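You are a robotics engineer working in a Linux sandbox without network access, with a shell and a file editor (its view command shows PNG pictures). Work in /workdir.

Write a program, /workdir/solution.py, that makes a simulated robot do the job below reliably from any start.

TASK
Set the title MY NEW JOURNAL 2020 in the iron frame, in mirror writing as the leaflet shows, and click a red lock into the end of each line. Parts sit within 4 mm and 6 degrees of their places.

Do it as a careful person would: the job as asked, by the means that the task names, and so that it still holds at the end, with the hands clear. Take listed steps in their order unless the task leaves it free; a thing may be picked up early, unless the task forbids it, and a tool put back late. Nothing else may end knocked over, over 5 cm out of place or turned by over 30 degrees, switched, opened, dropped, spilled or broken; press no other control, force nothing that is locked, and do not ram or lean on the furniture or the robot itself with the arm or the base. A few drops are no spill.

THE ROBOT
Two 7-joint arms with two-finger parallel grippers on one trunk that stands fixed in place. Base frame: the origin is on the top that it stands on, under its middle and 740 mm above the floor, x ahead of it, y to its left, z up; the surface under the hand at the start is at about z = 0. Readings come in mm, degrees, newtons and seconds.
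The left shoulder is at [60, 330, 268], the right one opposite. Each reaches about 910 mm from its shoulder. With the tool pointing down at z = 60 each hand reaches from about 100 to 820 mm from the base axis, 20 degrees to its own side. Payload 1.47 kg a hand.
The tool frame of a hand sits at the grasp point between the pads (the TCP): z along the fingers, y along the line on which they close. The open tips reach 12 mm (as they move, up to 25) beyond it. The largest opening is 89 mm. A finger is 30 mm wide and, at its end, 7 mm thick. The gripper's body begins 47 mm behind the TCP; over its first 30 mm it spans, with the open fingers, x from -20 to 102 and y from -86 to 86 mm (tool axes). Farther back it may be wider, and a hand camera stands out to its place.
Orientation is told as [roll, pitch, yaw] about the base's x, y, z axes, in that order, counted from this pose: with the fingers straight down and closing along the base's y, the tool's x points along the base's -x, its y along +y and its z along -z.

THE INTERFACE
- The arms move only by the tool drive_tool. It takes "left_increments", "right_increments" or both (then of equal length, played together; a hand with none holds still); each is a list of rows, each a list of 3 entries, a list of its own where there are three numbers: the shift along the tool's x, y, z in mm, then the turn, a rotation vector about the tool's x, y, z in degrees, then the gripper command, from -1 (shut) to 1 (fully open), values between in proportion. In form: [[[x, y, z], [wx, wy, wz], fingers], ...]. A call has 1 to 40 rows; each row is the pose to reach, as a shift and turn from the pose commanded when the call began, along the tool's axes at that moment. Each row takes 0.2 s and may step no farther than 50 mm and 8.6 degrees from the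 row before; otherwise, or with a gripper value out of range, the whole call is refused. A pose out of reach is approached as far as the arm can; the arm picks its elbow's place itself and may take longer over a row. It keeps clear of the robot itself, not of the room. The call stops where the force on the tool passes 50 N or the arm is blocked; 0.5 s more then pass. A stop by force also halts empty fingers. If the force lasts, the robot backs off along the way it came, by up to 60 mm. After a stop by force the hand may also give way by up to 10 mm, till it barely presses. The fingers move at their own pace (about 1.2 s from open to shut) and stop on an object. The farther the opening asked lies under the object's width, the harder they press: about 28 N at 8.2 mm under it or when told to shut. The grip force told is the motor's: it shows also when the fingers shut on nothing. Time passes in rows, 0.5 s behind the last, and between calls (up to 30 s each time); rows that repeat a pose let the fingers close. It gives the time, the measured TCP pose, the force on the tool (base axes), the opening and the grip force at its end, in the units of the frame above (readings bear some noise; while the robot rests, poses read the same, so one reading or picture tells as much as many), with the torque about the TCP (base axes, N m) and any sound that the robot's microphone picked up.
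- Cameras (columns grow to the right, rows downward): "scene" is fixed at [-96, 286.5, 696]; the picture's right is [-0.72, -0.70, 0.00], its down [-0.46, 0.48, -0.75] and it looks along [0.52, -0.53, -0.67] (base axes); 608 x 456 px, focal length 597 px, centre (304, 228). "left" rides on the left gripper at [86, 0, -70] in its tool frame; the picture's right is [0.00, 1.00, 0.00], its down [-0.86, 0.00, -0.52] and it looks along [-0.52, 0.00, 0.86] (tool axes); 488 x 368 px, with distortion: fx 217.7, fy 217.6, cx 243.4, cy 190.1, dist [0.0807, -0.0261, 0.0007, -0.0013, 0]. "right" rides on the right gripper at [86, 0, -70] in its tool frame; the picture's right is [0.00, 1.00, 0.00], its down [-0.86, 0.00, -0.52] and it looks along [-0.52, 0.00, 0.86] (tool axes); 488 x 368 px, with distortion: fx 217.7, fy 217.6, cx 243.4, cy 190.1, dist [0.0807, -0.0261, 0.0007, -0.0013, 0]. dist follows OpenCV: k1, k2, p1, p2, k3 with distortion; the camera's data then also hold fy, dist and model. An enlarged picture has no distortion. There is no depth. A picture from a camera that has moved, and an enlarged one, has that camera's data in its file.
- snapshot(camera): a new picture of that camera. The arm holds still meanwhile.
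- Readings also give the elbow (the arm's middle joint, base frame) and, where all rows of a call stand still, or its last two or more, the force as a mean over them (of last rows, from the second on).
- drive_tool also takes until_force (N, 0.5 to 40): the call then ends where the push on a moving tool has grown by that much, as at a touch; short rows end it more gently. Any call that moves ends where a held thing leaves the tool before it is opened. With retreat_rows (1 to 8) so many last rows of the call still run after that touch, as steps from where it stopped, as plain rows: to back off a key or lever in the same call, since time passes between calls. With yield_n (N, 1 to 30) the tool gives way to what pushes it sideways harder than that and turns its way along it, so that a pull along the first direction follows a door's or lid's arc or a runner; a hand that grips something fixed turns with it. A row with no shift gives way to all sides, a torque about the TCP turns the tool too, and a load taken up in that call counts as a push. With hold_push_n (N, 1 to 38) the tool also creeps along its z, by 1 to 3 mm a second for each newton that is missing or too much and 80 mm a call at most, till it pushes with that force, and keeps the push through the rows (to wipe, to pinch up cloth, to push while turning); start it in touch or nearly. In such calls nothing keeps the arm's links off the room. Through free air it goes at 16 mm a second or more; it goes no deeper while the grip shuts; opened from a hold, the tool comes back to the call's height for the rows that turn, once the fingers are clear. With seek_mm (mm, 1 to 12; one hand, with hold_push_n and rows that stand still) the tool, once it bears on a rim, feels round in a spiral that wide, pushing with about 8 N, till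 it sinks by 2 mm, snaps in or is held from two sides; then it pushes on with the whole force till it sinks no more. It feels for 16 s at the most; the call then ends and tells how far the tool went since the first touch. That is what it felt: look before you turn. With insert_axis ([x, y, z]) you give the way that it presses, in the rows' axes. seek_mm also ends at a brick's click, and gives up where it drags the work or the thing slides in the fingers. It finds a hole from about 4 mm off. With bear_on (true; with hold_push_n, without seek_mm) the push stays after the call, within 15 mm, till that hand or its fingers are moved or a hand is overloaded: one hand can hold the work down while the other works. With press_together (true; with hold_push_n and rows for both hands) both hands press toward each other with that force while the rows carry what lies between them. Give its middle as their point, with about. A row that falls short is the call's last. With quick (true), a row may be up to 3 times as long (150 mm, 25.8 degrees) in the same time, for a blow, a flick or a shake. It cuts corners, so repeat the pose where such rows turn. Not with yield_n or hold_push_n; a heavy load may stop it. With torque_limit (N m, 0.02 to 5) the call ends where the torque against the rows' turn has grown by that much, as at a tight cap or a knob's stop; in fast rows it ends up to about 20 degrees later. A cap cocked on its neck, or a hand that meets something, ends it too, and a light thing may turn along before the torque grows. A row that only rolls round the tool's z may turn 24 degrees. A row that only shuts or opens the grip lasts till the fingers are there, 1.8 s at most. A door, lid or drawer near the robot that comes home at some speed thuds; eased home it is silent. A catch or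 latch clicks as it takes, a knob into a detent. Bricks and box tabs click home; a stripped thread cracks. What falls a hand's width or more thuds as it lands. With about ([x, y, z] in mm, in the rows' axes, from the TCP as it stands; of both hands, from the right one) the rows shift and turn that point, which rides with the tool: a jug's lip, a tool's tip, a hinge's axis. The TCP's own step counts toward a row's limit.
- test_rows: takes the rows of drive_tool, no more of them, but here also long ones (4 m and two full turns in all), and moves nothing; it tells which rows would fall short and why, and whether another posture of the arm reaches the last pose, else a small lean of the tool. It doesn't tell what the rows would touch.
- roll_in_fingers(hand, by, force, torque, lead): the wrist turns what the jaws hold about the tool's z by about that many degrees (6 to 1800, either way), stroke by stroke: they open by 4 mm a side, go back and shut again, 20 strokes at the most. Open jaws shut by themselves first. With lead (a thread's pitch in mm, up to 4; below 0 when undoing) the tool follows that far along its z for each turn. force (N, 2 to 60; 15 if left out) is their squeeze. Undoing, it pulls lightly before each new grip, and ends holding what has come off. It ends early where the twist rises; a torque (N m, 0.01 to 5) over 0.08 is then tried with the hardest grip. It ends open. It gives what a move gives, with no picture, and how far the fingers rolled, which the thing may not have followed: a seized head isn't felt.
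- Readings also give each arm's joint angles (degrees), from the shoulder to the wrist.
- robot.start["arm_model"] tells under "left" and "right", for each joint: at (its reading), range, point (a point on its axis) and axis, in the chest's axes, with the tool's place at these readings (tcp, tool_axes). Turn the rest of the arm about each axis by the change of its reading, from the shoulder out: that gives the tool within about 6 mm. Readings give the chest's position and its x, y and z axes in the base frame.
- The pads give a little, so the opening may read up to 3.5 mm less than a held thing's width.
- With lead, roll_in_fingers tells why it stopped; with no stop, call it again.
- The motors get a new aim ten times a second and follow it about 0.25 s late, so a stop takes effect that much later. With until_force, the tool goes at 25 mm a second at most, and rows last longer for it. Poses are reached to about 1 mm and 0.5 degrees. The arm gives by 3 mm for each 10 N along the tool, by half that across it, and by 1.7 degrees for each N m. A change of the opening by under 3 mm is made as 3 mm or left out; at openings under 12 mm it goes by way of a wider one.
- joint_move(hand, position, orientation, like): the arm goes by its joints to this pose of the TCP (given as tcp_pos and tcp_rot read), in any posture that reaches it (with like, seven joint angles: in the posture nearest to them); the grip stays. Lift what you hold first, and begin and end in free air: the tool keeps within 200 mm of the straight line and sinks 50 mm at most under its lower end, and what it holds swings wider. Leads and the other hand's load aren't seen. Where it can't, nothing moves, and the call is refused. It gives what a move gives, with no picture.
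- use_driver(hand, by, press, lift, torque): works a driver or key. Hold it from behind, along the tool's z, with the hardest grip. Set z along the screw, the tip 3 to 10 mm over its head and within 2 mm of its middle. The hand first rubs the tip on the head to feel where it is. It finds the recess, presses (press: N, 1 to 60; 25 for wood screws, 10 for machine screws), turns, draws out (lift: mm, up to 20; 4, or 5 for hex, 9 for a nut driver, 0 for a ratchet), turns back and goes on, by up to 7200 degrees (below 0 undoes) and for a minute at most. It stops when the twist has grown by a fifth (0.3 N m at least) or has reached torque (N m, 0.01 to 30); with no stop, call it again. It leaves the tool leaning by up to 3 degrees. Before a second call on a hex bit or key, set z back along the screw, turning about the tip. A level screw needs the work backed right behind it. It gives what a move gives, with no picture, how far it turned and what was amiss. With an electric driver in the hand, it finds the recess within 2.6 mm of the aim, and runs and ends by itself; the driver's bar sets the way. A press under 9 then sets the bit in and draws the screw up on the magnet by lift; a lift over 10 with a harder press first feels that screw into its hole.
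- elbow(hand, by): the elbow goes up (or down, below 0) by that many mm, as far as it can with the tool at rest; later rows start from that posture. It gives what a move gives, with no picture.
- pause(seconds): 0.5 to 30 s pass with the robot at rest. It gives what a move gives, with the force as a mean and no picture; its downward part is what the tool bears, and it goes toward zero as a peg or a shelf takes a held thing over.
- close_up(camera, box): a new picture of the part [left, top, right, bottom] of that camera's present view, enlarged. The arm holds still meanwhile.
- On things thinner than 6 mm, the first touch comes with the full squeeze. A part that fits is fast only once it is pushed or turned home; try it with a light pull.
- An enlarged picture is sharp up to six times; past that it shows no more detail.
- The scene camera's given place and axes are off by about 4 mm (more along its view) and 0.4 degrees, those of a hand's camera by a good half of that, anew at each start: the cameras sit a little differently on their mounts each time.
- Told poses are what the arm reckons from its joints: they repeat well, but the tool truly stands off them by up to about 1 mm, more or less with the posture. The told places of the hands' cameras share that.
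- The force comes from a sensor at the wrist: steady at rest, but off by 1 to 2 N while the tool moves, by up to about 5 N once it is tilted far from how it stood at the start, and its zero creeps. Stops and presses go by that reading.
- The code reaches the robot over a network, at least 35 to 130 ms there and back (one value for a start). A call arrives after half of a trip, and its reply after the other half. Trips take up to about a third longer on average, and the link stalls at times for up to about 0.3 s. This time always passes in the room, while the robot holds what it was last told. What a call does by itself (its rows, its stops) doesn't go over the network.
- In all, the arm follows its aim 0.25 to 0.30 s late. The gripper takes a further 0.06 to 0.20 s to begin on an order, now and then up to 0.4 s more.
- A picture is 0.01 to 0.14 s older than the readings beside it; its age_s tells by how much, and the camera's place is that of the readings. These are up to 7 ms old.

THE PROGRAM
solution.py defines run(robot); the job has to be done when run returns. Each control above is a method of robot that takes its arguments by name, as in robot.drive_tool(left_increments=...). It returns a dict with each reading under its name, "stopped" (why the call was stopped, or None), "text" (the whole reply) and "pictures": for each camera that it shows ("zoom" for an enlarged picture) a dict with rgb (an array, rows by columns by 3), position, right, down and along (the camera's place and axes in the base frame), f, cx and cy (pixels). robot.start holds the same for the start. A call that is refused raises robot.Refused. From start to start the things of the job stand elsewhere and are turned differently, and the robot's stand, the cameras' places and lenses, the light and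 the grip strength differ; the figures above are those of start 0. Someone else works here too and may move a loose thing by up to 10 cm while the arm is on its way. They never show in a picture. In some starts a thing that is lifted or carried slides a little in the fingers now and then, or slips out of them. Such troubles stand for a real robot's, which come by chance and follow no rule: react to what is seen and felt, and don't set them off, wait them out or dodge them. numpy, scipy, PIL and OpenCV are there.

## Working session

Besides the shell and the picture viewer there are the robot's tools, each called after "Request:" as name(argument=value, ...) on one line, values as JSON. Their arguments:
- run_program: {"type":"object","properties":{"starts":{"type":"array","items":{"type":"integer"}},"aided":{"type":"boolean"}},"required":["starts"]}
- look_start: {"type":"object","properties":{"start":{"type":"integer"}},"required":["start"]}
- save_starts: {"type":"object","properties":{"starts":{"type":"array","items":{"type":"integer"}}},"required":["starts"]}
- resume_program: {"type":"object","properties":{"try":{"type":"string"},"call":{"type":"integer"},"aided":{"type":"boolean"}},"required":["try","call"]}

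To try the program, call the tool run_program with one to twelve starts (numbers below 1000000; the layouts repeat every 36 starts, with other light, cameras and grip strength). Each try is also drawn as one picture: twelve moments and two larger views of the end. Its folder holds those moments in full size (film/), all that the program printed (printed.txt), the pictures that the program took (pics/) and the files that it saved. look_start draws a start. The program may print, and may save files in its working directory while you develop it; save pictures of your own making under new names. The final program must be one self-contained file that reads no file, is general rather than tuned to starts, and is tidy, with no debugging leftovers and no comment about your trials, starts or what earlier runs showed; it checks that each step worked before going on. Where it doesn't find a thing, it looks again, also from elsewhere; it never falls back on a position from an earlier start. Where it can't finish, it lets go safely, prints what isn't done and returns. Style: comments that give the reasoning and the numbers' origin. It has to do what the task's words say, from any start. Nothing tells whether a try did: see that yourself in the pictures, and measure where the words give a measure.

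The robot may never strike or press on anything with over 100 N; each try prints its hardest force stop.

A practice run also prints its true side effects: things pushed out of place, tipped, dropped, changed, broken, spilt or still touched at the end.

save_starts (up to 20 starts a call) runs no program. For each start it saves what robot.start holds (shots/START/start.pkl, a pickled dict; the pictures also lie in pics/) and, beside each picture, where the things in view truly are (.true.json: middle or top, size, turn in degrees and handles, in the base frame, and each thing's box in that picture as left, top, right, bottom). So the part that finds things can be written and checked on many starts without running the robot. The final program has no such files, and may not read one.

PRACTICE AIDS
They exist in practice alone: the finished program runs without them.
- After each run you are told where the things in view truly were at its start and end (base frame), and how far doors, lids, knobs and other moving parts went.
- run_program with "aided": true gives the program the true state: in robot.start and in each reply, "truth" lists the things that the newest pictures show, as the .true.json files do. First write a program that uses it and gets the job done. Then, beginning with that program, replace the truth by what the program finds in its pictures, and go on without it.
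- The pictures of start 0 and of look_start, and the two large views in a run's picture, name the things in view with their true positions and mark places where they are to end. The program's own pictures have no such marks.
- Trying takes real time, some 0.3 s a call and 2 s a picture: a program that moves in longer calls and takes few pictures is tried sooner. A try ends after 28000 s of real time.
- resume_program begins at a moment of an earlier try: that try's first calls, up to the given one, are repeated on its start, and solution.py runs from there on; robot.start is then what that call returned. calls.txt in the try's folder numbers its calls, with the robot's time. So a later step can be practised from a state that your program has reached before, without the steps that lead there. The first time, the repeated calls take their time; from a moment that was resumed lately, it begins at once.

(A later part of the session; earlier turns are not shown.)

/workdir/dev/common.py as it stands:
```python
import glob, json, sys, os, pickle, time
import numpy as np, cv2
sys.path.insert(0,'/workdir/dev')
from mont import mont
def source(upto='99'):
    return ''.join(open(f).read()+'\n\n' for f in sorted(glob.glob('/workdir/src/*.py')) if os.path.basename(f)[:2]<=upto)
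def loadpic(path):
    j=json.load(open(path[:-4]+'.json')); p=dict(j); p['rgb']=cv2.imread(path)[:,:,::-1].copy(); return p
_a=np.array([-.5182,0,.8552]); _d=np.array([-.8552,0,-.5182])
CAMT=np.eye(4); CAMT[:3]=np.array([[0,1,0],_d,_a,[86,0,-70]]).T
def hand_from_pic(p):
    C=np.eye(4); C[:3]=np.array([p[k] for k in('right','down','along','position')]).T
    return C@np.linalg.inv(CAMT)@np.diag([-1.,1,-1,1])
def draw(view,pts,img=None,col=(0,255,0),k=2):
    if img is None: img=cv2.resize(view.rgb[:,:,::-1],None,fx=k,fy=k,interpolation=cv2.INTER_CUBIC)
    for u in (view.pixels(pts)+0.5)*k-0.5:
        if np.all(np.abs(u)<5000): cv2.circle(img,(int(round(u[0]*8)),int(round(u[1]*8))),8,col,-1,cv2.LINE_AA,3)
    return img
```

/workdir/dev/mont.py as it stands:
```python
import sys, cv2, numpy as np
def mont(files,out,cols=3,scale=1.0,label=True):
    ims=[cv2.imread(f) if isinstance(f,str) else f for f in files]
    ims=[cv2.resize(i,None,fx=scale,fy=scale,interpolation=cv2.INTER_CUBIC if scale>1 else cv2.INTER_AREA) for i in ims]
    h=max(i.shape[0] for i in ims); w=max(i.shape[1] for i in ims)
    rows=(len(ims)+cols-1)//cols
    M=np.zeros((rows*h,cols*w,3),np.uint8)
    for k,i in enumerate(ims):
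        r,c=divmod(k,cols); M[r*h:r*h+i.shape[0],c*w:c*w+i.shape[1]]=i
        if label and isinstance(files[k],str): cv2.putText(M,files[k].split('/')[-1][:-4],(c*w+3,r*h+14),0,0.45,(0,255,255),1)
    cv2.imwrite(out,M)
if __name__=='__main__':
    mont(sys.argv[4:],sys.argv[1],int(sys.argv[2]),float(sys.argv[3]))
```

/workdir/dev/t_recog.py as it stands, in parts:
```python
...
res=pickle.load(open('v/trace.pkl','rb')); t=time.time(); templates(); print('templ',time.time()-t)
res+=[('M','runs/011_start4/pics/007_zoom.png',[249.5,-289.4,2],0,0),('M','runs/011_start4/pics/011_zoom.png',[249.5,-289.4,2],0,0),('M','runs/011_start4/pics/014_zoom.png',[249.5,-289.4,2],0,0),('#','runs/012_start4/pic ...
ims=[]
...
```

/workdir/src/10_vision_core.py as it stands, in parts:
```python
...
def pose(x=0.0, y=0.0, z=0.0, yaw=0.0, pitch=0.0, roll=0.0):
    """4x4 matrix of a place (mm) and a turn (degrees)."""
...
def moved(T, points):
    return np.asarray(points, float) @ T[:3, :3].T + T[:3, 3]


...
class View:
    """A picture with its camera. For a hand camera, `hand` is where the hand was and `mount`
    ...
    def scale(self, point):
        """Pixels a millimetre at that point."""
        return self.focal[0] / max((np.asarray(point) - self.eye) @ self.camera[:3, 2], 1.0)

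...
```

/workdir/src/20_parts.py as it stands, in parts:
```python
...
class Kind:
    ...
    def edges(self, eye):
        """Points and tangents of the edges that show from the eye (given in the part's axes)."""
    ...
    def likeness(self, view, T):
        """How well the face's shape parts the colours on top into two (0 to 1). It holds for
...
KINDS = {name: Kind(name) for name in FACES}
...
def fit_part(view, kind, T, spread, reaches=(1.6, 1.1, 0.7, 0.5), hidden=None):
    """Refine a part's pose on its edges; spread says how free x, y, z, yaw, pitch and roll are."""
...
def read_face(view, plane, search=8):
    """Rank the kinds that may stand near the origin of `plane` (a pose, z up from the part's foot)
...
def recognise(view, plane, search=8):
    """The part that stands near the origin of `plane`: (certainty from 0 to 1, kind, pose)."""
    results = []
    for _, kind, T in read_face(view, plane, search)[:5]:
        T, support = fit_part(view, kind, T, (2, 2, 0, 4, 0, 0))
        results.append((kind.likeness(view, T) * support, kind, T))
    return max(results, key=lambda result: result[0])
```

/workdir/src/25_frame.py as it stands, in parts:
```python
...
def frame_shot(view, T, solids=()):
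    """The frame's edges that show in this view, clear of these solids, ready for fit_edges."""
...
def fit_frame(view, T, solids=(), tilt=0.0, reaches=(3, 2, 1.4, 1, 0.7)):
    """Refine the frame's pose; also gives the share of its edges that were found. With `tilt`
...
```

```bash
cd /workdir; cat > dev/t_hand.py <<'E'
import sys; sys.path.insert(0,'/workdir/dev')
from common import *
exec(source('60'))
np.set_printoptions(suppress=True,precision=2,linewidth=170)
MOUNT=[0.06,0.12,-0.77,-0.03,-0.09,0.23]
def six(T): return np.r_[T[:3,3],Rotation.from_matrix(T[:3,:3]).as_euler('xyz',degrees=True)[::-1]]
ims=[]; k=KINDS['M']; rng=np.random.default_rng(0)
for f in ('007','011'):
    v=View(loadpic(f'runs/011_start4/pics/{f}_zoom.png'),MOUNT); print(f,six(v.hand),v.scale([250,-290,20]))
    for c,kk,T in read_face(v,pose(250,-290))[:3]: print('   ',kk.name,round(c,2),six(T))
    c,kk,T=recognise(v,pose(250,-290)); print(kk.name,c,six(T))
    ims.append(draw(v,moved(T,kk.edges(moved(np.linalg.inv(T),v.eye))[0]),k=1))
v=View(loadpic(f'runs/011_start4/pics/014_zoom.png'),MOUNT); G=np.linalg.inv(v.hand)@pose(249.5,-289.4,0,2); print('G',six(G))
for f in ('014','019','024','028'):
    v=View(loadpic(f'runs/011_start4/pics/{f}_zoom.png'),MOUNT); print(f,six(v.hand))
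    for t in range(5):
        d=rng.normal(0,[2,.7,2,.5,3,.2])*(t>0)
        T,s=fit_part(v,k,v.hand@G@pose(*d),(3,1,3,.7,5,.4),(3,2.2,1.6,1.1,.7,.5)); print('   ',d,six(np.linalg.inv(v.hand)@T),'%.2f %.2f'%(s,k.likeness(v,T)))
        if t==0: ims.append(draw(v,moved(T,k.edges(moved(np.linalg.inv(T),v.eye))[0]),k=1))
for f in ('018','023'):
    v=View(loadpic(f'runs/011_start4/pics/{f}_right.png'),MOUNT); T,s=fit_frame(v,pose(375,-370,0,-90),[moved(v.hand@G,k.corners)],tilt=.5); print(f,six(T),s)
    ims.append(draw(v,moved(T,frame_shot(v,T,[moved(v.hand@G,k.corners)])[1]),k=1))
mont(ims,'v/a.png',4,1)
E
python3 dev/t_hand.py
```

```text
007 [ 244.84 -289.29   75.04    1.93    0.17    0.1 ] 4.732229694717337
    M 0.7 [ 250. -289.    0.    6.    0.    0.]
    N 0.48 [ 251. -289.    0.    6.    0.    0.]
    L 0.47 [ 258. -297.    0.  -12.    0.    0.]
M 0.6546213634284754 [ 249.45 -289.11    0.      3.01   -0.     -0.  ]
011 [ 244.58 -289.24   35.19    1.92    0.13    0.15] 4.78630910435145
    1 0.7 [ 243. -289.    0. -174.    0.    0.]
    M 0.6 [ 250. -289.    0.    6.    0.    0.]
    L 0.55 [ 258. -282.    0.   78.    0.    0.]
M 0.4562650533720891 [ 250.18 -289.      0.      3.08   -0.     -0.  ]
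G [  5.    -0.44 -35.17   0.08  -0.14  -0.16]
014 [ 244.58 -289.22   35.19    1.92    0.14    0.16]
    [ 0. -0.  0.  0. -0.  0.] [  6.78   0.25 -35.77   0.19  -1.45  -0.23] 0.69 0.36
    [ 2.61  0.66 -1.41 -0.63 -1.87  0.01] [  6.81   0.25 -35.82  -0.03  -1.39  -0.29] 0.67 0.37
    [-4.65 -0.15 -2.49 -0.37 -1.63 -0.06] [  0.55   0.19 -36.72   0.31  -1.68  -0.34] 0.35 0.01
    [ 0.82  0.73 -0.26  0.68 -2.    0.07] [  6.8    0.34 -35.79   0.53  -1.48  -0.03] 0.71 0.36
    [ 1.81  0.07 -1.49 -0.46 -1.37  0.04] [  6.81   0.25 -35.81   0.07  -1.42  -0.26] 0.68 0.36
019 [ 244.21 -289.08  110.11    1.86    0.12    0.1 ]
    [-0. -0. -0.  0.  0.  0.] [  7.17   0.36 -36.18   0.34  -1.08  -0.28] 0.68 0.39
    [-1.31 -0.09  1.57  0.75 -3.78  0.3 ] [  7.12   0.49 -36.11   0.78  -1.16   0.11] 0.69 0.39
    [ 2.69  0.55  0.53 -0.16  4.37  0.39] [  4.14   0.45 -34.95   0.27  11.5   -0.11] 0.45 0.19
    [ 3.6   0.92  0.71 -0.6  -0.01  0.13] [  4.66   0.49 -34.67  -0.25   7.43  -0.43] 0.42 0.10
    [-2.58  0.28  0.86  0.35 -3.55 -0.13] [  3.73   0.41 -36.66   0.02  -0.42  -0.14] 0.39 0.21
024 [ 420.55 -426.97   56.37  -89.97    0.35    0.09]
    [-0. -0.  0. -0.  0. -0.] [  7.24   0.31 -36.41   0.25  -0.41  -0.12] 0.74 0.47
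    [ 3.17  0.92  1.27 -1.1   0.16  0.14] [  2.06  -0.41 -30.72  -0.29   4.59   0.17] 0.43 0.10
    [ 2.01 -0.43  3.64 -0.66 -1.98  0.19] [  1.79  -0.42 -30.16  -0.3    4.01   0.24] 0.44 0.09
    [ 0.1   1.4   0.38 -0.32 -1.13 -0.22] [  7.25   0.26 -36.41   0.11  -0.47  -0.31] 0.74 0.47
    [-2.56  0.44  1.16  0.65 -2.26  0.34] [  6.6    0.17 -34.87   0.3   -4.73   0.23] 0.50 0.42
028 [ 421.19 -427.12   42.72  -89.97    0.32    0.11]
    [-0.  0. -0. -0.  0.  0.] [  7.33   0.3  -36.49   0.22  -0.5   -0.21] 0.72 0.47
    [ 0.32 -0.41 -2.68 -0.7   1.51  0.2 ] [  3.63   0.29 -37.68  -0.29   9.35  -0.16] 0.47 0.45
    [-0.33 -0.75  1.75 -0.64 -2.14  0.12] [  7.25   0.28 -36.35   0.07  -0.66  -0.21] 0.72 0.47
    [-4.5   0.27 -1.16  0.05 -0.23  0.04] [ -0.72   0.17 -35.45  -0.35  -1.51  -0.17] 0.34 0.00
    [ 1.39 -0.53  2.84  0.36  2.53  0.23] [  0.98  -0.34 -29.47   0.12   5.82   0.24] 0.45 0.13
018 [ 375.61 -368.26    0.44  -89.39   -0.2     0.35] 0.7784319519996643
023 [ 373.74 -368.98    0.27  -89.57    0.08   -0.1 ] 0.9444726705551147
```

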